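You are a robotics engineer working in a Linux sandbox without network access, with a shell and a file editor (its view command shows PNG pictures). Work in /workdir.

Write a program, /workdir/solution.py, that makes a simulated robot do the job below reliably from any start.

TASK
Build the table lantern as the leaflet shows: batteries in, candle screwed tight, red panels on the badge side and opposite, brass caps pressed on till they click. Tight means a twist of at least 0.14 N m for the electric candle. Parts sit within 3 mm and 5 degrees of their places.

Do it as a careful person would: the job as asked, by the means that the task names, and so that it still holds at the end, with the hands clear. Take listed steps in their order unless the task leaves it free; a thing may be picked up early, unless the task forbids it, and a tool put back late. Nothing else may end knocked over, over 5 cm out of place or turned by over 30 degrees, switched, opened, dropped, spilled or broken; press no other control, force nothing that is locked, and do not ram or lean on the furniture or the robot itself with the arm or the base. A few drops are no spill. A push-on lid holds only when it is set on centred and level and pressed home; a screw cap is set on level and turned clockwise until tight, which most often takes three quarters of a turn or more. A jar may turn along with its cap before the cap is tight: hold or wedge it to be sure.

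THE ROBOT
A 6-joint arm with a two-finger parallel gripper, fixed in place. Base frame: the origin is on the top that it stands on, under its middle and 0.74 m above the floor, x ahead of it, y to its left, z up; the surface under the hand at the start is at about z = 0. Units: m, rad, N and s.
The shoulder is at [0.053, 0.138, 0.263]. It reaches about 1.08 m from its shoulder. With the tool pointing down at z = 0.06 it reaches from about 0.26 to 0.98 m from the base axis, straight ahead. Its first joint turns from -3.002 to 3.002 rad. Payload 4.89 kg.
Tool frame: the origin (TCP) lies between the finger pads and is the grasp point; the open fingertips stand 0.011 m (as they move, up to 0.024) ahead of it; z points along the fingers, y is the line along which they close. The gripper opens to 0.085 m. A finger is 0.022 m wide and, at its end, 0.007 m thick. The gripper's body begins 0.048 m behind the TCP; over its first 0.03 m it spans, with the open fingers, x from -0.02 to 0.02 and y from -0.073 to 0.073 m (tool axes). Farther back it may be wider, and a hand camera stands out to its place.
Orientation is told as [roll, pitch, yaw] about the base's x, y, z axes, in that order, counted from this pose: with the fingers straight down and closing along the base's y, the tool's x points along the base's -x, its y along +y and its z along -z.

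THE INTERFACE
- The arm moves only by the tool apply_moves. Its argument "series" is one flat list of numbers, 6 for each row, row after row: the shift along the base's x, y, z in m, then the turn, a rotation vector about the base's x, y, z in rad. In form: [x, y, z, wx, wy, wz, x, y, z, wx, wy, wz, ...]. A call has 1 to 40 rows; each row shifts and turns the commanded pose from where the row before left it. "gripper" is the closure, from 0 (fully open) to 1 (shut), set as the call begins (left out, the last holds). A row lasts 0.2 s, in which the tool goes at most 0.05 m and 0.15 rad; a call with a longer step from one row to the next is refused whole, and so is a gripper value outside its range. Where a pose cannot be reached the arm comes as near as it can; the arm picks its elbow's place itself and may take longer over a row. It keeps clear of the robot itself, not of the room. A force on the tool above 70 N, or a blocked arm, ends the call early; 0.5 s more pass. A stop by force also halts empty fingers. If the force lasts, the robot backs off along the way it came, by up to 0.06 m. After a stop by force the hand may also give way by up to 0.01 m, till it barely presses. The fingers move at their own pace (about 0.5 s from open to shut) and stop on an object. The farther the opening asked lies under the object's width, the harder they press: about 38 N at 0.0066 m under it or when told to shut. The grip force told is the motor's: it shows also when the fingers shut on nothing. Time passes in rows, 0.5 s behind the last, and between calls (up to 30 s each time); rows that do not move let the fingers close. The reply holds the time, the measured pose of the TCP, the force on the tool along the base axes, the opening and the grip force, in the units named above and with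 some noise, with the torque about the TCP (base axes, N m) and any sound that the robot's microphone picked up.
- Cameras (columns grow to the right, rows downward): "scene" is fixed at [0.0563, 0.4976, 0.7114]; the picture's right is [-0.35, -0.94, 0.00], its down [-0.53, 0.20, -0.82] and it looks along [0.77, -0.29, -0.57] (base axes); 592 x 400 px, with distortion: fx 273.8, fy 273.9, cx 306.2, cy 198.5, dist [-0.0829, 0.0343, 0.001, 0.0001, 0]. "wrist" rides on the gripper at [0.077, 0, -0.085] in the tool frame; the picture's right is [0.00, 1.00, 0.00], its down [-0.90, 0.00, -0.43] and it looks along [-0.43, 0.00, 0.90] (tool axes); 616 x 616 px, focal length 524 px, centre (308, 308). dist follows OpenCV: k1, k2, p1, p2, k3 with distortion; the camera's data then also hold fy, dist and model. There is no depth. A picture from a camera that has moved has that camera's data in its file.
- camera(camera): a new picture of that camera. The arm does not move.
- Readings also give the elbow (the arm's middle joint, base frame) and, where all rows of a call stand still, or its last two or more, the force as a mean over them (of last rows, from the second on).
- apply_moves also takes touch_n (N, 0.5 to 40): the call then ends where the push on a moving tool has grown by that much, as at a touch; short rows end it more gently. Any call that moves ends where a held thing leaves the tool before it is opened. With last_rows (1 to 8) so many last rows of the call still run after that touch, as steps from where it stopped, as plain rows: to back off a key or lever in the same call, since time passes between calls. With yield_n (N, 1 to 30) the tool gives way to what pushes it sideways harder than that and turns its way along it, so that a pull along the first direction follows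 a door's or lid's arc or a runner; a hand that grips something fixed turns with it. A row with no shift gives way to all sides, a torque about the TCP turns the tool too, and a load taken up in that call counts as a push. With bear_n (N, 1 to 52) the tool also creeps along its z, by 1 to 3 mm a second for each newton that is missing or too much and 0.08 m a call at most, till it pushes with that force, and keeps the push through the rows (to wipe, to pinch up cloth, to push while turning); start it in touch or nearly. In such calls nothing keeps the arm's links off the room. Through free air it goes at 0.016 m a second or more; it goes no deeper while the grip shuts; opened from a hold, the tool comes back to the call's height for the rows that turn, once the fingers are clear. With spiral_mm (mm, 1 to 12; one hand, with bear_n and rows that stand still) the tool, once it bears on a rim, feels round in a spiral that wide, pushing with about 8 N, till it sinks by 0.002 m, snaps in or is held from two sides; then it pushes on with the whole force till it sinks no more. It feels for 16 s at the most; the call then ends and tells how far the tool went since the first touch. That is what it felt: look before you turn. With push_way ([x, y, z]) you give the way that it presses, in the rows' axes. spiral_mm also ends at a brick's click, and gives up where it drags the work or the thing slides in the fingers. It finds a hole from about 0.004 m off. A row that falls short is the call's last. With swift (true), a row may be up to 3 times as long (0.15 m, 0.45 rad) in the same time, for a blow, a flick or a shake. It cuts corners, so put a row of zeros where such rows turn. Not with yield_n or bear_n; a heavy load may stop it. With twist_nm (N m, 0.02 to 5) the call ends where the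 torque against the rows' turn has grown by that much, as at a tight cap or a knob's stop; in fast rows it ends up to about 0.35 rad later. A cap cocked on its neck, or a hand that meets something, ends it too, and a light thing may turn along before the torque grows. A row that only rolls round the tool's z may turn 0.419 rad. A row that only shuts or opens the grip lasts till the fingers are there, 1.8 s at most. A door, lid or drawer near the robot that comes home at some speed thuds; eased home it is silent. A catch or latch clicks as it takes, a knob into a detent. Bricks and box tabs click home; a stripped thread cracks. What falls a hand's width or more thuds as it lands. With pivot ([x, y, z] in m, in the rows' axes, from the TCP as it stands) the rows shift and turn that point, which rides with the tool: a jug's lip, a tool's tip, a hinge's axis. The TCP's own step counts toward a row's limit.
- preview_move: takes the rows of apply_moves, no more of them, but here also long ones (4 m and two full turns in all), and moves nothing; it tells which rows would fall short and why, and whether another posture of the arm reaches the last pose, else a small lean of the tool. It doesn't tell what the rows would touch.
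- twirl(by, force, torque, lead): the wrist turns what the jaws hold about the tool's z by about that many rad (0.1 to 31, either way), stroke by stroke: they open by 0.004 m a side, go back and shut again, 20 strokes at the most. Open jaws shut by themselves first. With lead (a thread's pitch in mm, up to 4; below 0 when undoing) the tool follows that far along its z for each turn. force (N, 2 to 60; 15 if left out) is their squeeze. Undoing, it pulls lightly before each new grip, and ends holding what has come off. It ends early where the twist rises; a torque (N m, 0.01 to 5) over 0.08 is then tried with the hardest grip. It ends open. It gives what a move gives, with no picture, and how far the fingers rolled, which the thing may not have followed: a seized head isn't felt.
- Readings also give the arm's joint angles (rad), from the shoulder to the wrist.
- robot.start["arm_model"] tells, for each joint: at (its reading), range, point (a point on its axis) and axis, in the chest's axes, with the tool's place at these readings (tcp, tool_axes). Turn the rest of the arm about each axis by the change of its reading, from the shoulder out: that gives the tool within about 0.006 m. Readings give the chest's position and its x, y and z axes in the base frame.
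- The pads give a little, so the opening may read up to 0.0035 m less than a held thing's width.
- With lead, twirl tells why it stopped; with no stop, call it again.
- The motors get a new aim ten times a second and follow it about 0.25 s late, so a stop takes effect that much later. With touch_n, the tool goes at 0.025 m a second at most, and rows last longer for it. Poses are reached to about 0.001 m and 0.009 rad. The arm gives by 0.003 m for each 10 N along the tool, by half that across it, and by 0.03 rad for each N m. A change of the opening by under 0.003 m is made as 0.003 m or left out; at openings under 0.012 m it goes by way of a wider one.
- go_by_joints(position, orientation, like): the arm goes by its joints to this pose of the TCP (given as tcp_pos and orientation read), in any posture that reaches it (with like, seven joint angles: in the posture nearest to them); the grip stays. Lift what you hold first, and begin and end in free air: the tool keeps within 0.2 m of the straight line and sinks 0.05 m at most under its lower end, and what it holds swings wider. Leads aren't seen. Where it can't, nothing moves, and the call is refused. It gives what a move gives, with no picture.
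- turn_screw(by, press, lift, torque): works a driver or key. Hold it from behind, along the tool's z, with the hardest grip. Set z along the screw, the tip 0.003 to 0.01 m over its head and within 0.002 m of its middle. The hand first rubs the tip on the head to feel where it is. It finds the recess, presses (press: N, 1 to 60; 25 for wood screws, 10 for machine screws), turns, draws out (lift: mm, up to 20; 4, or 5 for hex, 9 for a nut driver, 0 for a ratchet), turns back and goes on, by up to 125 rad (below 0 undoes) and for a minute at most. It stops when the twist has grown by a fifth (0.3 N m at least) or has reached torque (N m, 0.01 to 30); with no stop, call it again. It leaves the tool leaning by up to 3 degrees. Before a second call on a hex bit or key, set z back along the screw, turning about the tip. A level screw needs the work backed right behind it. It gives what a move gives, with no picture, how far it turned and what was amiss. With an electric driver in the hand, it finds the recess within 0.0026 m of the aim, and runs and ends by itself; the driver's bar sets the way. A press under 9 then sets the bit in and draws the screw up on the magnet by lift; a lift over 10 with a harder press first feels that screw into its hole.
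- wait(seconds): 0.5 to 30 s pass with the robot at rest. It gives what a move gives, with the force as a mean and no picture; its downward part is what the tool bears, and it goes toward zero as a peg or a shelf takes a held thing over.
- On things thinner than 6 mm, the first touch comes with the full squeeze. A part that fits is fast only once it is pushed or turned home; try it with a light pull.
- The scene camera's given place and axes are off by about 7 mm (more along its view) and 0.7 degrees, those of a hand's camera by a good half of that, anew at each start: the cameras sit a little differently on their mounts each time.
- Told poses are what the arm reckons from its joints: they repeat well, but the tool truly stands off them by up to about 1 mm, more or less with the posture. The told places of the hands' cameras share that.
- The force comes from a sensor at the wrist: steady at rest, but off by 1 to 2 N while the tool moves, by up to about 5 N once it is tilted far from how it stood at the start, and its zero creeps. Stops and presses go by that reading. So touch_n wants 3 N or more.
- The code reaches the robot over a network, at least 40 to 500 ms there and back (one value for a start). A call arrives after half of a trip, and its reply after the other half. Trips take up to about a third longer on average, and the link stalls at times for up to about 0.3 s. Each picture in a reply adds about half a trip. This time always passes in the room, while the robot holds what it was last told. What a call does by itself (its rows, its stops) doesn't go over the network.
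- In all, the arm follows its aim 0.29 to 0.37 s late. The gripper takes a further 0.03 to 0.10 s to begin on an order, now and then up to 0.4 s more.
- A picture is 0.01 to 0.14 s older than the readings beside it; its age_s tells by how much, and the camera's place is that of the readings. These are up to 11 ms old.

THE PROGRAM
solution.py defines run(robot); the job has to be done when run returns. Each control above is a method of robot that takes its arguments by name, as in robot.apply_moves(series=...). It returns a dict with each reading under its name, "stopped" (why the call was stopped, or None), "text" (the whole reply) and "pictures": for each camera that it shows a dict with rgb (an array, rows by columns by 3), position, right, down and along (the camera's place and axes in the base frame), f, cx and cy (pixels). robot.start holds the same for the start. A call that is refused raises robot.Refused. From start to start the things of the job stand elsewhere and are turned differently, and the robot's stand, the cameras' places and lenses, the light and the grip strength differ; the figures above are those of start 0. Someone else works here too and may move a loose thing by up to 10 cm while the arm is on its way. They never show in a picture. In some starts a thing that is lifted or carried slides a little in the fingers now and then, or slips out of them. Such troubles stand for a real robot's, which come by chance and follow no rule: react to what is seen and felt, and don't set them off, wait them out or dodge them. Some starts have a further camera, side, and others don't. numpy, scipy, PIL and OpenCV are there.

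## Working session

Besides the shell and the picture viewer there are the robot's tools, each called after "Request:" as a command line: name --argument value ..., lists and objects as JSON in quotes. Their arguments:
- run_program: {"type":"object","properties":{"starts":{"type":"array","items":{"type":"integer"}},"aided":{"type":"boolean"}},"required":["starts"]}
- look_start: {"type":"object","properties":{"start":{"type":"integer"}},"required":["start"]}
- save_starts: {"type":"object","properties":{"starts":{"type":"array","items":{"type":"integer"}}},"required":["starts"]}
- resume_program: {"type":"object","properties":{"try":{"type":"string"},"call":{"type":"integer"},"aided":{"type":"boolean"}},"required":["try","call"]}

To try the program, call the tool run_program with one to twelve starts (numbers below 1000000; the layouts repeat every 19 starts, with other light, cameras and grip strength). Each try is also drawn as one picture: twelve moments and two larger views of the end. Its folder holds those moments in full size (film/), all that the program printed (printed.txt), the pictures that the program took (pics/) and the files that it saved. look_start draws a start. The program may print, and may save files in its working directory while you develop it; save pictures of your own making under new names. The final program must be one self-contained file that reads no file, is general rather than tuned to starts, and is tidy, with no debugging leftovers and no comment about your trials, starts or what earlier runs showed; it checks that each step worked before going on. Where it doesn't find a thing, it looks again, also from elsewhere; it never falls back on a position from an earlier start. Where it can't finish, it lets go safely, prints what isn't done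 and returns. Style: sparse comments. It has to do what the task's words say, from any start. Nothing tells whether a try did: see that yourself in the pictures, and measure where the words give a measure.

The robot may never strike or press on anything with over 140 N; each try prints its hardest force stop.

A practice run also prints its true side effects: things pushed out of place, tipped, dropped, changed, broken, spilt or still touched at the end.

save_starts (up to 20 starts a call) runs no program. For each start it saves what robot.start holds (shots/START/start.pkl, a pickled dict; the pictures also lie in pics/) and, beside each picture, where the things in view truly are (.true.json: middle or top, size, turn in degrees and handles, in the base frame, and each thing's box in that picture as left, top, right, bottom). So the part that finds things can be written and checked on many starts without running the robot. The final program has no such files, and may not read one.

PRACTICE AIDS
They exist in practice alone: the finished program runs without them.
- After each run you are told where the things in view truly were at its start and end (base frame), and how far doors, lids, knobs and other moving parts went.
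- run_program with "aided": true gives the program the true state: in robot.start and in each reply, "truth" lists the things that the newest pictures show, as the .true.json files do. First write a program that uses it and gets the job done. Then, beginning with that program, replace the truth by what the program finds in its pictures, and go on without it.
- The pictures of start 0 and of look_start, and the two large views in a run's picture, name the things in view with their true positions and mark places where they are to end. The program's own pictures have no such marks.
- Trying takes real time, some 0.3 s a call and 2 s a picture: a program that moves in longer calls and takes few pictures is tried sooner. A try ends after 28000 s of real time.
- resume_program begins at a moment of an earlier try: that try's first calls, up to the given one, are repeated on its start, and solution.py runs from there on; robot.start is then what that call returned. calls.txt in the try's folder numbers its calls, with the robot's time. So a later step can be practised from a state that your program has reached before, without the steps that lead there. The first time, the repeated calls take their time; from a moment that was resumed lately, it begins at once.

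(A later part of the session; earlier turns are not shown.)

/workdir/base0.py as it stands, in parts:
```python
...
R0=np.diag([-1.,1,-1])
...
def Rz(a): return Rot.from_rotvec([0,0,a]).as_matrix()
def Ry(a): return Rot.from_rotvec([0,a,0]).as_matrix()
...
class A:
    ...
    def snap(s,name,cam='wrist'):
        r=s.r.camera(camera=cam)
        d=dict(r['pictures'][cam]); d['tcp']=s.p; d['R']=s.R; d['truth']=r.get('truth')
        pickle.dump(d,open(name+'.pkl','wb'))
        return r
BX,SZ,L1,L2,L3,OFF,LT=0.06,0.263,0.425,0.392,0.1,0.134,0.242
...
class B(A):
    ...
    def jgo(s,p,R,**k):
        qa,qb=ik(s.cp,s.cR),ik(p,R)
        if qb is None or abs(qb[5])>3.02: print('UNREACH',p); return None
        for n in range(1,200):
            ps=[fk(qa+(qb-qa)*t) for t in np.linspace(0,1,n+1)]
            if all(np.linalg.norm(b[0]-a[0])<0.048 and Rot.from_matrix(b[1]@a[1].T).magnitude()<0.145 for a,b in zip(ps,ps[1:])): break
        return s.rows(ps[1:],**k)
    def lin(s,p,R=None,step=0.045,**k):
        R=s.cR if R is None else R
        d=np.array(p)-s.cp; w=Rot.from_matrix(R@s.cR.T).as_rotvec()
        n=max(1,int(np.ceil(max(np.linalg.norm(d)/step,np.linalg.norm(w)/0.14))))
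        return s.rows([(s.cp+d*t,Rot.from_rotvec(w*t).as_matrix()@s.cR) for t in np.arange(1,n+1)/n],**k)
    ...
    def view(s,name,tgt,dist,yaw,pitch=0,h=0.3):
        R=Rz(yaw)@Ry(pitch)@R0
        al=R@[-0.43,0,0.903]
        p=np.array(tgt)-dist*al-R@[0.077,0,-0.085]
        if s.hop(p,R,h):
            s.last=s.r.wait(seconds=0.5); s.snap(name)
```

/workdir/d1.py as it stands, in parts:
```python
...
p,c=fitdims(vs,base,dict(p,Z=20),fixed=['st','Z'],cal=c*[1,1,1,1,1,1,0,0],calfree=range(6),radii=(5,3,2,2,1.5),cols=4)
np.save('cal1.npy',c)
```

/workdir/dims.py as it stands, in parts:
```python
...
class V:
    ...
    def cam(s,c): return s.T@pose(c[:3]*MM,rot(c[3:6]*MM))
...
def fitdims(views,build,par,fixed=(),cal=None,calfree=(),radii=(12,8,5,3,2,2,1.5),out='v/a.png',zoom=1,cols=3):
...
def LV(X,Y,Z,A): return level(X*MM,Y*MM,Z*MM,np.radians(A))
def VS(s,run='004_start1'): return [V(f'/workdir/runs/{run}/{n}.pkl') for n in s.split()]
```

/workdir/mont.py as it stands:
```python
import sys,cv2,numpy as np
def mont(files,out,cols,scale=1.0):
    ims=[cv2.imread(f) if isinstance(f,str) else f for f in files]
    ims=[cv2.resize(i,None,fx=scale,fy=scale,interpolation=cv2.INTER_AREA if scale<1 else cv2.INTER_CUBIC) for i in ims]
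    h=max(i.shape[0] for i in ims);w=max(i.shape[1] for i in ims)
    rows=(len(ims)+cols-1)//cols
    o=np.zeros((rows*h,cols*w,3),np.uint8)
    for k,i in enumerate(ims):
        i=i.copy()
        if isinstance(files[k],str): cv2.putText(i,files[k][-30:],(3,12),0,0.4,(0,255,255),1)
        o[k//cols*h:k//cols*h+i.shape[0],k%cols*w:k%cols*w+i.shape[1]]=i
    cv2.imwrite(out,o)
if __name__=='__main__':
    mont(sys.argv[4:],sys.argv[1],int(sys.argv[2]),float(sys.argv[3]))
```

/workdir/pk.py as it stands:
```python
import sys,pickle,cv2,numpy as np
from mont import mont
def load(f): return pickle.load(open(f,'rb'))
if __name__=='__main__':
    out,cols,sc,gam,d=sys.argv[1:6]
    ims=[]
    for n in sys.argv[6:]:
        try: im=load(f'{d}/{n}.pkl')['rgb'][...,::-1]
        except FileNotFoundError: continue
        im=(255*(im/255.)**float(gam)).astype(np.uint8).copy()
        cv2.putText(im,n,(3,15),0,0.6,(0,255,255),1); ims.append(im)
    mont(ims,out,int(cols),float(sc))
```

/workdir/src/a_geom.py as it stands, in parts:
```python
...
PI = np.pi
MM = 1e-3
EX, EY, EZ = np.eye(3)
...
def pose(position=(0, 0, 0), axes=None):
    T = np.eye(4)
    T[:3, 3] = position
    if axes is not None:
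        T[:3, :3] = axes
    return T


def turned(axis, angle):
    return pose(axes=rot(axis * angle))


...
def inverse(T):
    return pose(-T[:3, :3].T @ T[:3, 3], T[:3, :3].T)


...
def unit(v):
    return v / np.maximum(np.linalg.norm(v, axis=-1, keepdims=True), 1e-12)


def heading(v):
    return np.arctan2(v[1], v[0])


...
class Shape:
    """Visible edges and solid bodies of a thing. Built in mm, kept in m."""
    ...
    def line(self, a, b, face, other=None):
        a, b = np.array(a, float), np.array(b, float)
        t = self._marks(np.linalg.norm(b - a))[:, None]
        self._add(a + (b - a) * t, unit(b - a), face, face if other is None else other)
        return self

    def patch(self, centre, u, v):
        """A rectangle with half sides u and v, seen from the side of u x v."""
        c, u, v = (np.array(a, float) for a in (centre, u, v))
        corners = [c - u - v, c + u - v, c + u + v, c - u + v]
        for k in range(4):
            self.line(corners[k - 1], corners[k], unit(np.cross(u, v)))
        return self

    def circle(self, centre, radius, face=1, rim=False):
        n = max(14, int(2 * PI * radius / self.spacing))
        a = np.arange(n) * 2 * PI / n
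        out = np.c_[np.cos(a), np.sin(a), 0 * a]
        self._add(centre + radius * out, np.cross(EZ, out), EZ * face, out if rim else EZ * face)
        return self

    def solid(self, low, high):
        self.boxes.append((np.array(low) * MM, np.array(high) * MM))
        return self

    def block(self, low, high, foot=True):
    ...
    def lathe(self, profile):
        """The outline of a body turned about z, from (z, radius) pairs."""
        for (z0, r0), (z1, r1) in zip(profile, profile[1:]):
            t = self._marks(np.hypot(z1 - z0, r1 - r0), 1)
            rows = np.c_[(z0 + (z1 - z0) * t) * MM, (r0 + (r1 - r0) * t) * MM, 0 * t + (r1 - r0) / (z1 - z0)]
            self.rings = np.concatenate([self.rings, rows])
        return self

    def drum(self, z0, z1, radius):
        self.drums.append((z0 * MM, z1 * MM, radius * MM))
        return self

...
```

View /workdir/v/a.png

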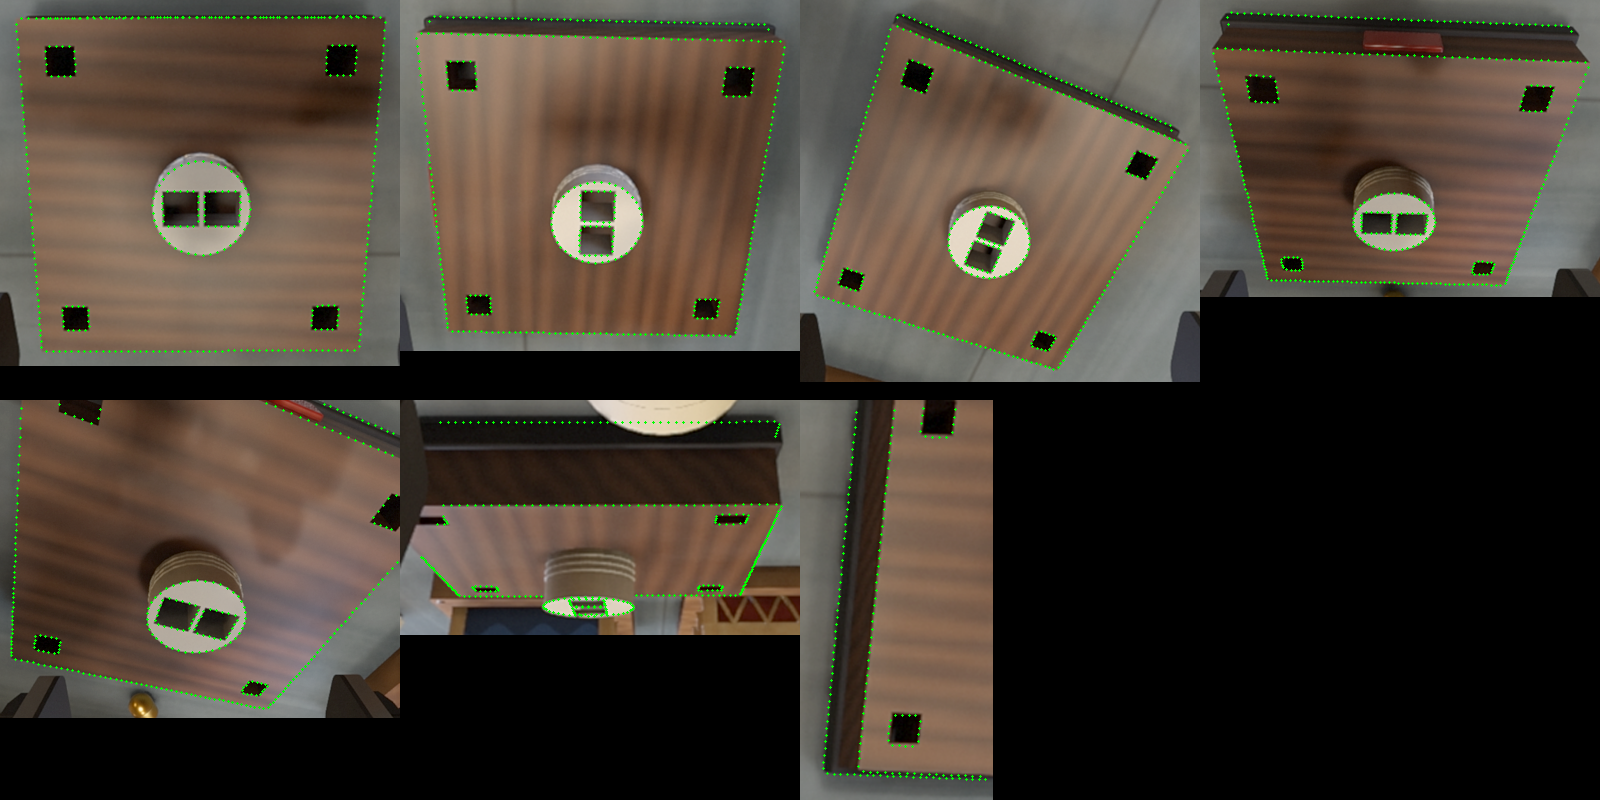

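```bash
cd /workdir; cat > d2.py <<'E'
from dims import *
import sys
def base(X,Y,Z,A,half=75,top=35,hs=58,hw=6.03,sr=19.65,st=55,so=8.33,sw=7.27,sv=7.27):
    s=Shape(3)
    s.patch((0,0,top),(half,0,0),(0,half,0)).solid((-half,-half,0),(half,half,top))
    for a in(-1,1):
        for b in(-1,1): s.patch((a*hs,b*hs,top),(hw,0,0),(0,hw,0))
        s.patch((a*so,0,st),(sw,0,0),(0,sv,0))
    s.circle((0,0,st),sr).drum(top,st,sr)
    return [(s,LV(X,Y,Z,A))]
c=np.load('cal1.npy')
vs=VS('b0 b1 b2 b3 b4 c1 p2 f1')
p,_=fitdims(vs,base,dict(X=680,Y=-320,Z=20,A=90),cal=c,calfree=range(7),radii=(5,3,2,2,1.5))
p,c=fitdims(vs,base,dict(X=680,Y=-320,Z=20,A=90),cal=c,calfree=range(6),radii=(5,3,2,2,1.5))
np.save('cal1.npy',c)
def frame(X,Y,Z,A,half,top,hs,hr,win,bar,hl,hw,h0,h1):
    s=Shape(3)
    s.patch((0,0,top),(half,0,0),(0,half,0))
    for a in(-1,1):
        for b in(-1,1): s.circle((a*hs,b*hs,top),hr)
        s.patch((0,a*(win+bar)/2,top),(win,0,0),(0,(win-bar)/2,0))
    s.block((-hl,-hw,h0),(hl,hw,h1))
    return [(s,LV(X,Y,Z,A))]
fitdims(VS('f0 f1 p3'),frame,dict(X=754,Y=57,Z=20,A=38,half=73,top=10,hs=58,hr=4.5,win=47,bar=7,hl=44,hw=6,h0=40,h1=50),fixed=['Z'],cal=c,radii=(8,5,5,5,5,3,2,2),out='v/1.png')
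def lying(X,Y,Z,A): return LV(X,Y,Z,A)@turned(EY,PI/2)
def candle(X,Y,A,r,ri,h,f0,f1,fz,ft,zz):
    s=Shape(3).lathe([(0,r),(h-2,r)]).circle((0,0,0),r,-1,True).circle((0,0,0),ri,-1).circle((0,0,h),r-1,1,True).drum(0,h,r-1)
    s.lathe([(h,f0),(h+fz,f1),(h+ft,0.7)])
    return [(s,lying(X,Y,zz,A))]
fitdims(VS('c0 c1 p2 f1 b1 p3'),candle,dict(X=718,Y=-85,A=-90,r=24,ri=20,h=72,f0=3,f1=5,fz=8,ft=22,zz=44),cal=c,radii=(30,20,12,8,5,5,5,5,5,3,2,2),out='v/2.png',cols=6,zoom=.7)
def rack(X,Y,A,l,w,h):
    return [(Shape(3).block((-l,-w,0),(l,w,h)),LV(X,Y,20,A))]
fitdims(VS('p0 p1 p2 p3'),rack,dict(X=590,Y=-65,A=90,l=105,w=20,h=25),cal=c,radii=(12,8,5,5,5,5,5,3,2,2),out='v/3.png',cols=4)
fitdims(VS('r0 r1'),rack,dict(X=630,Y=-580,A=90,l=110,w=66,h=20),cal=c,radii=(8,5,5,5,5,5,3,2,2),out='v/4.png',cols=2)
fitdims(VS('s0 s1 r1'),rack,dict(X=795,Y=-580,A=90,l=110,w=66,h=16),cal=c,radii=(8,5,5,5,5,5,3,2,2),out='v/5.png',cols=3)
def posts(half,top,gw,gd,pr,pt,pc,pf,**k):
    o=[]
    for i in range(4):
        s=Shape(2.5)
        pl=[(-half,-half),(half,-half),(half,-gw),(gd,-gw),(gd,gw),(half,gw),(half,half),(gw,half),(gw,gd),(-gw,gd),(-gw,half),(-half,half)]
        for j in range(12):
            s.line((*pl[j-1],top),(*pl[j],top),EZ)
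        s.lathe([(top,pr),(pt-pc,pr),(pt,pf)]).circle((0,0,pt),pf).drum(top,pt-pc,pr).drum(top,pt,pf)
        s.spacing=8
        for a in(-1,1):
            for b in(-1,1): s.line((a*half,b*half,30),(a*half,b*half,top),a*EX,b*EY)
            s.line((half,a*gw,30),(half,a*gw,top),EX).line((a*gw,half,30),(a*gw,half,top),EY)
        s.solid((-half,-half,20),(half,half,top))
        o.append((s,LV(k[f'X{i}'],k[f'Y{i}'],20,k[f'A{i}'])))
    return o
k={}
for i,(y,a) in enumerate(zip((-147.5,-92.5,-37.5,17.5),(90,180,90,0))): k.update({f'X{i}':590,f'Y{i}':y,f'A{i}':a})
fitdims(VS('p0 p1 p2 p3'),posts,dict(half=9,top=177,gw=3,gd=4,pr=4,pt=199,pc=3,pf=2,**k),cal=c,radii=(5,5,5,5,3,2,2),out='v/6.png',cols=2,zoom=2)
def stack(fs,out):
    ims=[cv2.imread(f) for f in fs]; w=max(i.shape[1] for i in ims)
    cv2.imwrite(out,np.vstack([np.pad(i,((0,0),(0,w-i.shape[1]),(0,0))) for i in ims]))
stack([f'v/{i}.png' for i in (1,2,3,4,6)],'v/a.png')
E
python3 d2.py
```

```text
n 2084 of 2087 med 0.225 X=680.19(0.01) Y=-319.85(0.01) Z=20.04(0.04) A=90.02(0.01) cal [-5.41 -0.75 -0.86 -5.93  3.77  3.92  0.6  -0.  ] [0.02 0.04 0.05 0.1  0.1  0.11 0.13]
n 2084 of 2087 med 0.22 X=680.18(0.01) Y=-319.85(0.01) Z=20.08(0.04) A=90.01(0.01) cal [-5.43 -0.66 -0.69 -5.58  3.86  4.05  0.   -0.  ] [0.02 0.03 0.04 0.07 0.09 0.11]
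n 1351 of 1496 med 0.185 X=753.93(0.01) Y=56.85(0.01) A=37.99(0.01) half=73.02(0.01) top=12.17(0.02) hs=57.96(0.01) hr=4.47(0.01) win=46.89(0.01) bar=5.68(0.03) hl=47.35(0.03) hw=5.96(0.01) h0=50.60(0.04) h1=50.59(0.03) cal [-5.43 -0.66 -0.69 -5.58  3.86  4.05  0.   -0.  ] []
n 739 of 756 med 0.47 X=708.16(0.01) Y=-81.77(0.02) A=-88.55(0.02) r=23.94(0.01) ri=20.03(0.02) h=70.76(0.03) f0=3.15(0.10) f1=5.61(0.05) fz=8.11(0.18) ft=24.68(0.26) zz=44.26(0.02) cal [-5.43 -0.66 -0.69 -5.58  3.86  4.05  0.   -0.  ] []
n 670 of 840 med 0.291 X=590.26(0.01) Y=-64.71(0.03) A=90.00(0.01) l=104.99(0.03) w=20.10(0.01) h=26.33(0.02) cal [-5.43 -0.66 -0.69 -5.58  3.86  4.05  0.   -0.  ] []
n 323 of 604 med 0.102 X=630.68(0.02) Y=-580.08(0.05) A=90.02(0.01) l=109.76(0.05) w=64.44(0.02) h=18.96(0.07) cal [-5.43 -0.66 -0.69 -5.58  3.86  4.05  0.   -0.  ] []
n 743 of 883 med 0.337 X=795.07(0.01) Y=-585.05(0.04) A=90.10(0.01) l=110.44(0.04) w=63.99(0.01) h=14.35(0.02) cal [-5.43 -0.66 -0.69 -5.58  3.86  4.05  0.   -0.  ] []
n 1589 of 1746 med 0.284 half=8.96(0.00) top=175.83(0.02) gw=2.72(0.01) gd=4.29(0.03) pr=3.84(0.01) pt=198.94(0.03) pc=2.16(0.13) pf=1.86(0.01) X0=590.41(0.02) Y0=-147.35(0.01) A0=90.44(0.10) X1=590.13(0.02) Y1=-92.25(0.01) A1=180.30(0.07) X2=590.19(0.01) Y2=-37.33(0.01) A2=89.75(0.07) X3=590.00(0.01) Y3=17.75(0.01) A3=0.14(0.08) cal [-5.43 -0.66 -0.69 -5.58  3.86  4.05  0.   -0.  ] []
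```

View /workdir/v/a.png

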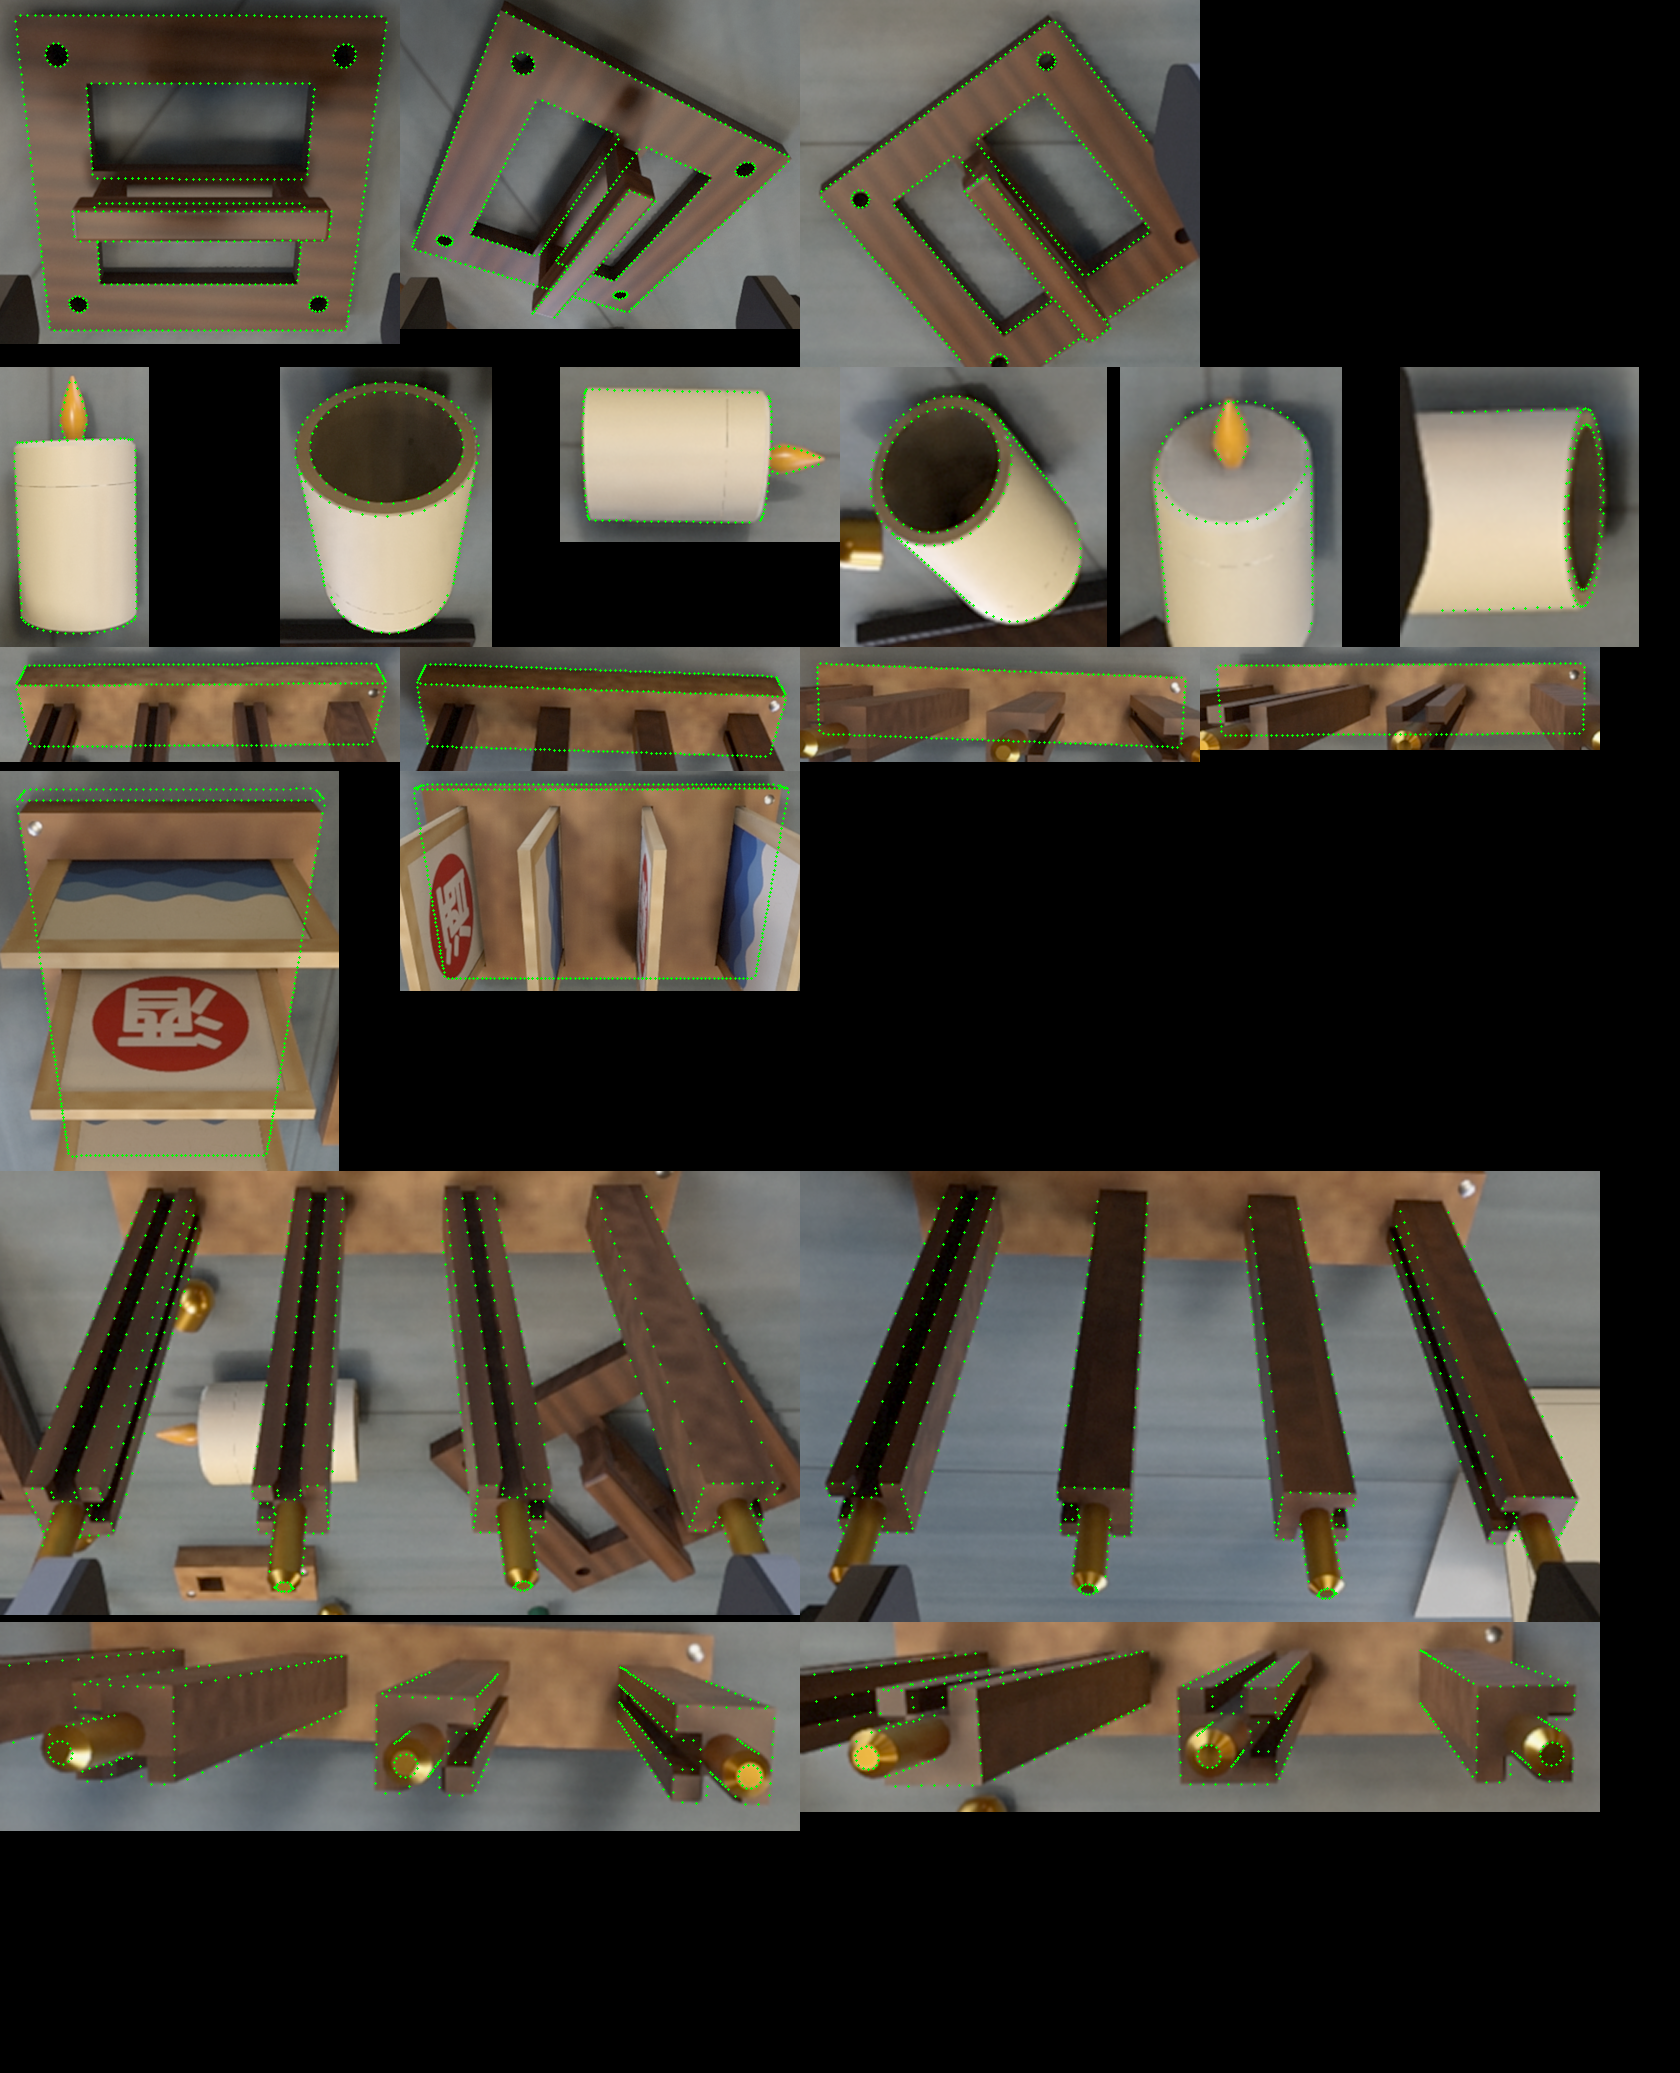

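```bash
cd /workdir; cat > d3.py <<'E'
from dims import *
c=np.load('cal1.npy')
def lying(X,Y,Z,A): return LV(X,Y,Z,A)@turned(EY,PI/2)
def hit(v,u,z):
    T=v.cam(c); d=T[:3,:3]@np.r_[(np.array(u)-307.5)/v.d['f'],1]; return (T[:3,3]+d*(z-T[2,3])/d[2])*1e3
def candle(X,Y,A,r=24,ri=20,h=71,f0=3.1,f1=5.6,fz=8,ft=24.7,zz=44):
    s=Shape(3).lathe([(0,r),(h-2,r)]).circle((0,0,0),r,-1,True).circle((0,0,0),ri,-1).circle((0,0,h),r-1.5,1,True).drum(0,h,r-1.5)
    s.lathe([(h,f0),(h+fz,f1),(h+ft,0.7)])
    return [(s,lying(X,Y,zz,A))]
for n in 'b1 p2 f1 c0 c1'.split(): fitdims(VS(n),candle,dict(X=708,Y=-82,A=-88.5),cal=c,radii=(5,5,3,2,2))
fitdims(VS('c0'),candle,dict(X=708,Y=-82,A=-88.5,r=24,h=71),cal=c,radii=(5,5,3,2,2))
def rack(X,Y,A,l,w,h):
    return [(Shape(3).block((-l,-w,0),(l,w,h)),LV(X,Y,20,A))]
fitdims(VS('r0 r1 s1'),rack,dict(X=630,Y=-580,A=90,l=105,w=64,h=18),cal=c,radii=(8,5,5,5,5,5,3,2,2),out='v/4.png',cols=3,zoom=.6)
v=VS('bt')[0]
def cap(X,Y,A,r,h,d,ri,zz):
    a=np.linspace(0,1.45,8)
    s=Shape(1.5).lathe([(0,r)]+[(h+d*np.sin(t),r*np.cos(t)) for t in a]).circle((0,0,0),r,-1,True).circle((0,0,0),ri,-1).drum(0,h,r)
    return [(s,lying(X,Y,zz,A))]
a=hit(v,(383,66),0.029); b=hit(v,(333,120),0.029)
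fitdims(VS('bt b0 c1'),cap,dict(X=a[0],Y=a[1],A=np.degrees(heading(b-a)),r=9,h=14,d=9,ri=4,zz=29),cal=c,radii=(8,5,5,5,5,3,2,2),out='v/1.png',zoom=.6)
v=VS('c0')[0];a=hit(v,(462,203),0.029); b=hit(v,(508,232),0.029)
fitdims(VS('c0 c1 b1 p1 p2 b2'),cap,dict(X=a[0],Y=a[1],A=np.degrees(heading(b-a)),r=9,h=14,d=9,ri=4,zz=29),cal=c,radii=(8,5,5,5,5,3,2,2),out='v/2.png',cols=6,zoom=.6)
def panels(**k):
    return [(Shape(4).block((-k['l'],-k['w'],0),(k['l'],k['w'],k['h']),False),LV(k[f'X{i}'],k[f'Y{i}'],24,k[f'A{i}'])@turned(EX,np.radians(k[f'T{i}']))) for i in range(4)]+[(Shape().solid((-200,-200,0),(200,200,16)),LV(700,-580,20,0))]
k=dict(l=53.5,w=2.5,h=112)
for i,t in enumerate((2.7,2.7,2.7,-2.7)): k.update({f'X{i}':630,f'Y{i}':-662.5+55*i,f'A{i}':0,f'T{i}':t})
fitdims(VS('r0 r1'),panels,k,cal=c,radii=(5,5,5,3,2,2),out='v/3.png')
k=dict(l=53.5,w=2.5,h=37)
for i in range(4): k.update({f'X{i}':795,f'Y{i}':-662.5+55*i,f'A{i}':0,f'T{i}':0})
fitdims(VS('s0 s1 r1'),panels,k,cal=c,radii=(5,5,5,3,2,2),out='v/5.png')
fitdims(VS('s0 s1 r1'),rack,dict(X=795,Y=-580,A=90,l=105,w=64,h=14),cal=c,radii=(5,5,5,3,2,2),out='v/6.png',cols=3)
v=VS('p0')[0]; a=hit(v,(225,412),0.04)
fitdims(VS('bt p0'),rack,dict(X=a[0],Y=a[1],A=90,l=38,w=15,h=20),cal=c,radii=(15,12,8,5,5,5,5,5,5,3,2,2),out='v/6.png',cols=3,zoom=.6)
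# leaflet corners
l0,l2=VS('l0 l2','003_start1'); top=VS('top','003_start1')[0]
def ray(v,u):
    T=v.cam(c); return T[:3,3],unit(T[:3,:3]@np.r_[(np.array(u)-307.5)/v.d['f'],1])
def tri(rs):
    A=sum(np.eye(3)-np.outer(d,d) for o,d in rs); b=sum((np.eye(3)-np.outer(d,d))@o for o,d in rs); return np.linalg.solve(A,b)*1e3
print('top right',tri([ray(l0,(615-650/1.5,615-252/1.5)),ray(l2,(615-417/1.5,615-(978-924)/1.5))]))
print('bot right',tri([ray(l0,(615-650/1.5,615-861/1.5)),ray(top,((1458-924)/1.5,(1067-924)/1.5))]), hit(top,((941-924)/1.5,(1310-924)/1.5),0.024))
def stack(fs,out):
    ims=[cv2.imread(f) for f in fs]; w=max(i.shape[1] for i in ims)
    cv2.imwrite(out,np.vstack([np.pad(i,((0,0),(0,w-i.shape[1]),(0,0))) for i in ims]))
import os; os.system('python3 pk.py v/7.png 3 0.9 0.6 runs/004_start1 g0 g1 g2 g3 g4')
stack([f'v/{i}.png' for i in (1,2,6,7)],'v/a.png')
E
python3 d3.py | sed 's/cal .*//; s/([0-9.]*)//g'
```

```text
n 112 of 113 med 0.29 X=708.28 Y=-81.51 A=-88.65 
n 106 of 107 med 0.295 X=708.66 Y=-82.06 A=-88.49 
n 157 of 157 med 0.387 X=707.96 Y=-82.45 A=-88.30 
n 93 of 107 med 0.199 X=708.20 Y=-81.56 A=-88.60 
n 142 of 155 med 0.348 X=708.11 Y=-82.02 A=-88.62 
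n 107 of 107 med 0.123 X=708.26 Y=-82.56 A=-88.63 r=24.06 h=69.99 
n 470 of 691 med 0.156 X=630.52 Y=-580.63 A=90.02 l=105.47 w=64.29 h=19.29 
n 201 of 230 med 0.496 X=795.39 Y=-234.66 A=-39.91 r=8.74 h=13.11 d=8.27 ri=4.05 zz=28.85 
n 329 of 338 med 0.474 X=653.37 Y=-157.67 A=146.76 r=8.85 h=11.83 d=9.24 ri=3.72 zz=28.95 
n 829 of 841 med 0.169 l=53.51 w=2.62 h=112.10 X0=630.02 Y0=-662.52 A0=-0.18 T0=2.80 X1=630.22 Y1=-607.53 A1=0.05 T1=2.80 X2=630.57 Y2=-552.36 A2=-0.01 T2=2.84 X3=630.18 Y3=-497.54 A3=0.14 T3=-2.69 
n 867 of 876 med 0.173 l=53.40 w=2.68 h=37.20 X0=795.12 Y0=-662.59 A0=-0.07 T0=-0.25 X1=794.99 Y1=-607.74 A1=-0.02 T1=-0.56 X2=794.89 Y2=-552.55 A2=0.05 T2=-0.37 X3=794.85 Y3=-497.81 A3=0.14 T3=-0.88 
n 804 of 891 med 0.318 X=795.07 Y=-579.73 A=90.10 l=105.11 w=63.99 h=14.35 
n 162 of 176 med 0.478 X=840.52 Y=-149.76 A=88.28 l=40.39 w=15.98 h=16.61 
top right [ 342.40270872 -214.63527952  284.88898326]
bot right [ 491.4532244  -209.5169078    28.10878743] [ 504.96024236 -629.04147891   24.        ]
```

View /workdir/v/a.png

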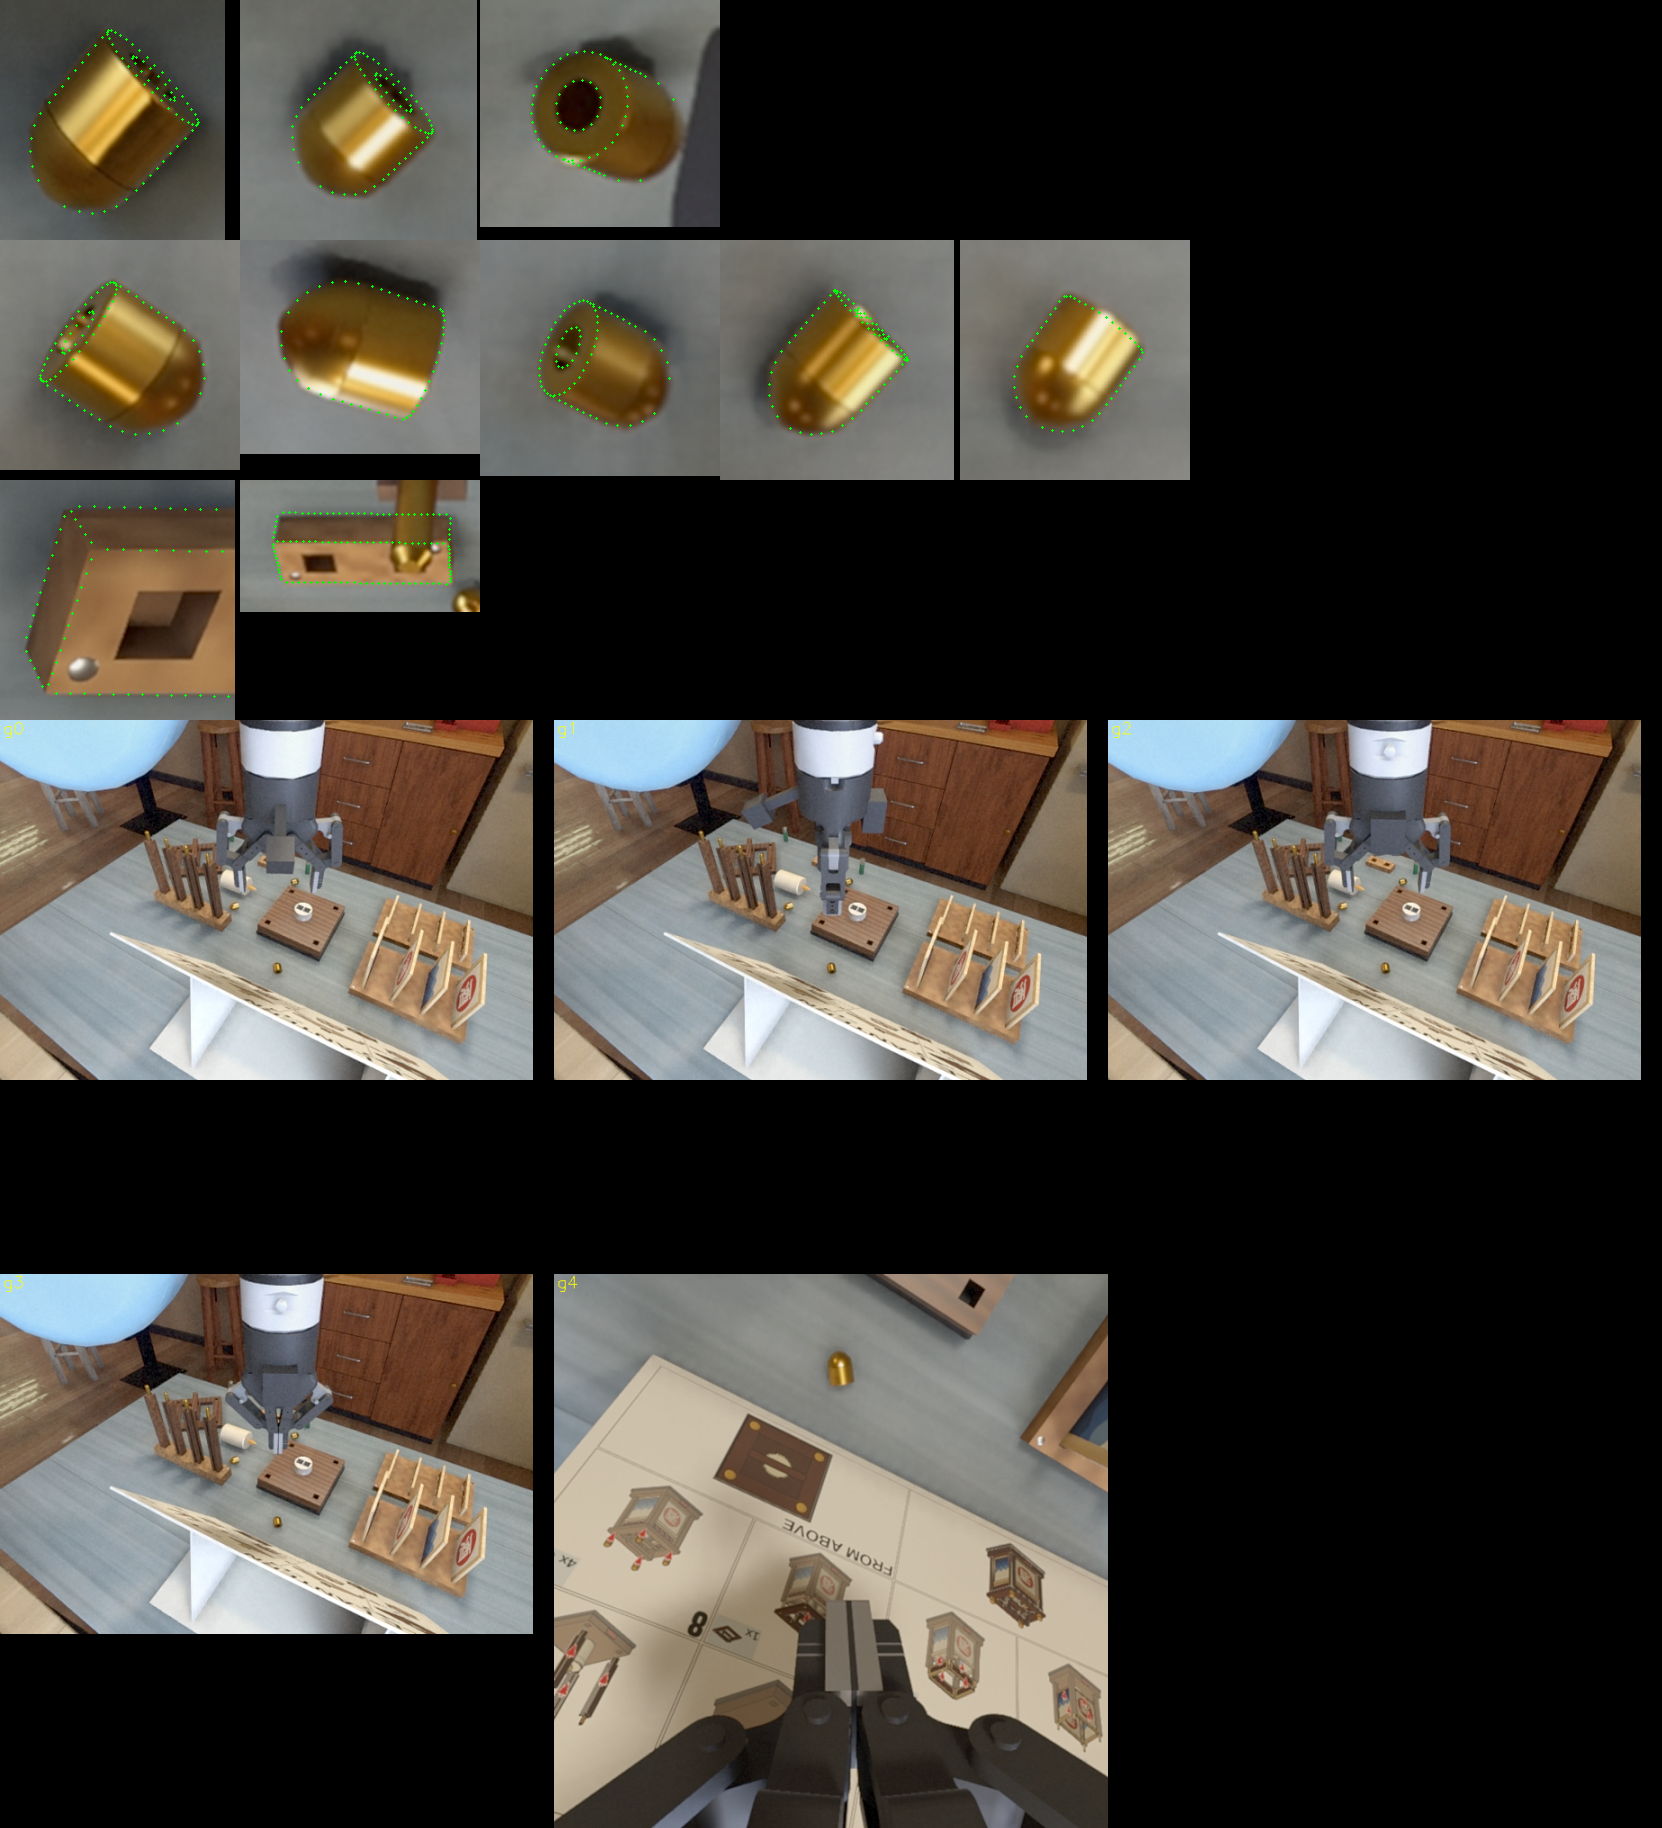

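```bash
cd /workdir; cat > d4.py <<'E'
from dims import *
ims=[]
for n,ax in (('g1',0),('g0',1),('g3',1)):
    d=pickle.load(open(f'runs/004_start1/{n}.pkl','rb'))
    s=2.2
    a,z=np.meshgrid(np.arange(-120,120,1/s),np.arange(-200,40,1/s))
    P=d['tcp']+a[...,None]*MM*d['R'][:,ax]+z[...,None]*MM*d['R'][:,2]
    q=(P-d['position'])@np.c_[d['right'],d['down'],d['along']]
    uv=cv2.projectPoints(q.reshape(-1,3),np.zeros(3),np.zeros(3),np.array([[d['f'],0,d['cx']],[0,d['fy'],d['cy']],[0,0,1]]),d['dist'])[0].reshape(*a.shape,2).astype(np.float32)
    im=cv2.remap((255*(d['rgb'][...,::-1]/255)**0.5).astype(np.uint8),uv[...,0],uv[...,1],cv2.INTER_CUBIC)
    for x in range(-120,120,20):
        for zz in range(-200,40,20): cv2.circle(im,(int((x+120)*s),int((zz+200)*s)),2 if x and zz else 3,(0,255,0) if x and zz else (0,0,255),-1)
    ims.append(im)
mont(ims,'v/a.png',3)
c=np.load('cal1.npy')
def hitx(v,u,x):
    T=inverse(pose(v.d['tcp'],v.d['R']))@v.cam(c); d=T[:3,:3]@np.r_[(np.array(u)-307.5)/v.d['f'],1]; return ((T[:3,3]+d*(x-T[0,3])/d[0])*1e3).round(1)
v=VS('g4')[0]
for u in [(827,1601),(871,1601),(825,1690),(882,1690),(800,1620),(898,1620),(790,1700),(915,1700)]: print(hitx(v,((u[0]-554)/.9,(u[1]-1274)/.9),0.011))
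v=VS('b0')[0]
for u in [(110,396),(135,396),(22,520),(58,520),(520,394),(547,394)]: print(hitx(v,u,0.011))
print(hitx(v,(145,456),-0.011))
import glob
M=[inverse(pose(v.d['tcp'],v.d['R']))@v.T for v in VS('b0 b1 b2 b3 b4 p0 p1 p2 p3 f0 f1 c0 c1 bt r0 r1 s0 s1')]
print(np.mean(M,0).round(4),np.std(M,0).round(4))
E
python3 d4.py
```

```text
[11.  -5.5 20.7]
[11.   6.  20.6]
[ 11.   -5.9 -12.5]
[ 11.    5.4 -12.6]
[ 11.  -12.1  12. ]
[11.  11.9 11.8]
[ 11.  -12.6 -15.2]
[ 11.   11.5 -15.4]
[ 11.  -46.9   8. ]
[ 11.  -41.5   7.9]
[ 11.  -49.6 -25.2]
[ 11.  -44.  -25.2]
[11.  40.8  7.8]
[11.  46.5  7.7]
[-11.  -44.1  14.1]
[[-6.000e-04 -9.026e-01 -4.304e-01  7.580e-02]
 [ 1.000e+00 -4.000e-04 -4.000e-04  5.000e-04]
 [ 2.000e-04 -4.304e-01  9.026e-01 -8.440e-02]
 [ 0.000e+00  0.000e+00  0.000e+00  1.000e+00]] [[0.0006 0.0002 0.0005 0.0001]
 [0.     0.0006 0.0005 0.0001]
 [0.0006 0.0005 0.0002 0.0002]
 [0.     0.     0.     0.    ]]
```

View /workdir/v/a.png

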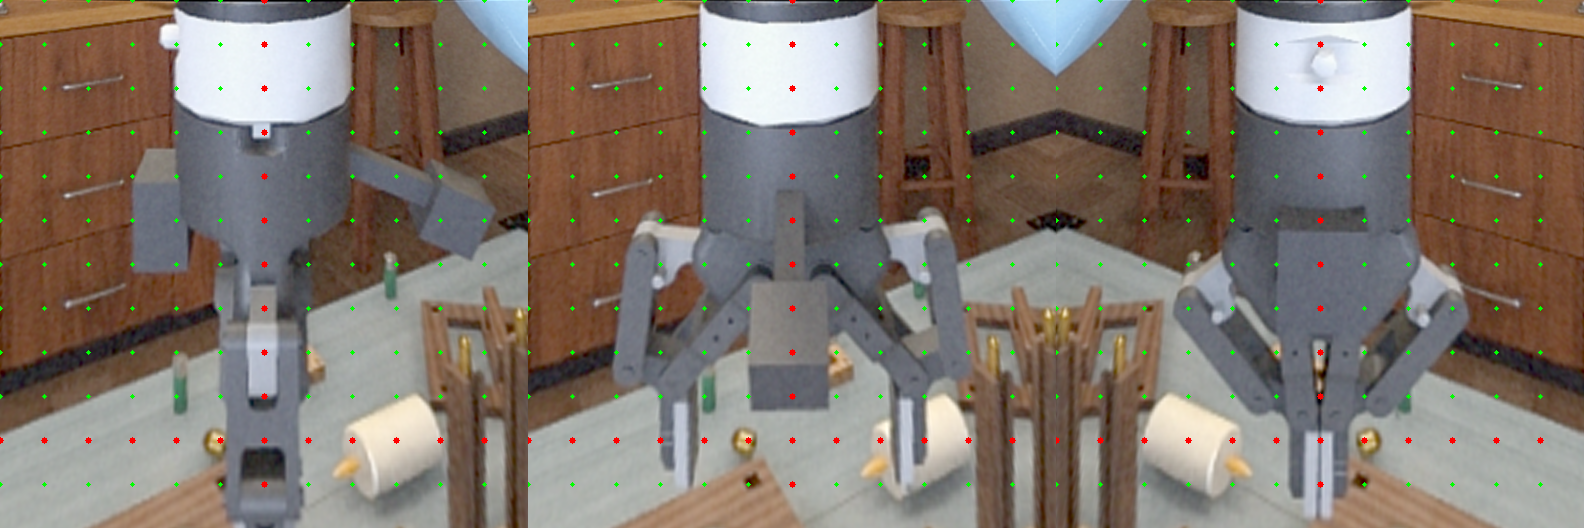

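```bash
cd /workdir; python3 - <<'E'
import pickle,numpy as np
A=np.array([pickle.load(open(f'shots/{s}/start.pkl','rb'))['arm_model']['at'] for s in range(20)])
np.set_printoptions(suppress=True,linewidth=150)
for j in (0,1,3,4,5,6):
    st=np.linspace(0.0005,0.003,200000); c=abs(np.exp(2j*np.pi*A[:,j,None]/st).mean(0)); print(j,st[c.argmax()],c.max())
print(np.round(A[:,5],5))
E
cat base0.py > solution.py; cat >> solution.py <<'E'
def run(robot):
    import builtins
    global print
    print=lambda *a,**k:None
    a=B(robot)
    a.lin([*a.cp[:2],0.42])
    n=0
    for r,pitch,azs in ((0.52,0.12,(50,30,10,-10,-30,-50)),(0.40,0.44,(-50,-17,17,50))):
        for az in np.radians(azs):
            a.jgo([BX+r*np.cos(az),r*np.sin(az),0.42],Rz(az)@Ry(pitch)@R0); a.lin(a.cp); rr=a.snap('s%d'%n); n+=1
    b=[t for t in robot.camera(camera='scene')['truth'] if t['name']=='lantern base'][0]['centre']
    az=np.arctan2(b[1],b[0]-BX)
    for k,y in enumerate((2.0,0.5,-1.0,-2.5)):
        a.view('b%d'%k,b,0.29,az+y,0,h=0.42 if k==0 else 0.25)
E
```

```text
0 0.0010424277121385606 0.6957460503859203
1 0.00051160005800029 0.6857297730437245
3 0.0007103635518177591 0.5703951955885753
4 0.0007651013255066275 0.632637255853668
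5 0.0018436942184710925 0.4487129013592214
6 0.0007571137855689278 0.6234487181292636
[1.57149 1.56957 1.5708  1.57184 1.57115 1.57149 1.57132 1.5708  1.56923 1.5708  1.5708  1.5708  1.5708  1.57254 1.57097 1.57132 1.57184 1.57149
 1.57272 1.57115]
```

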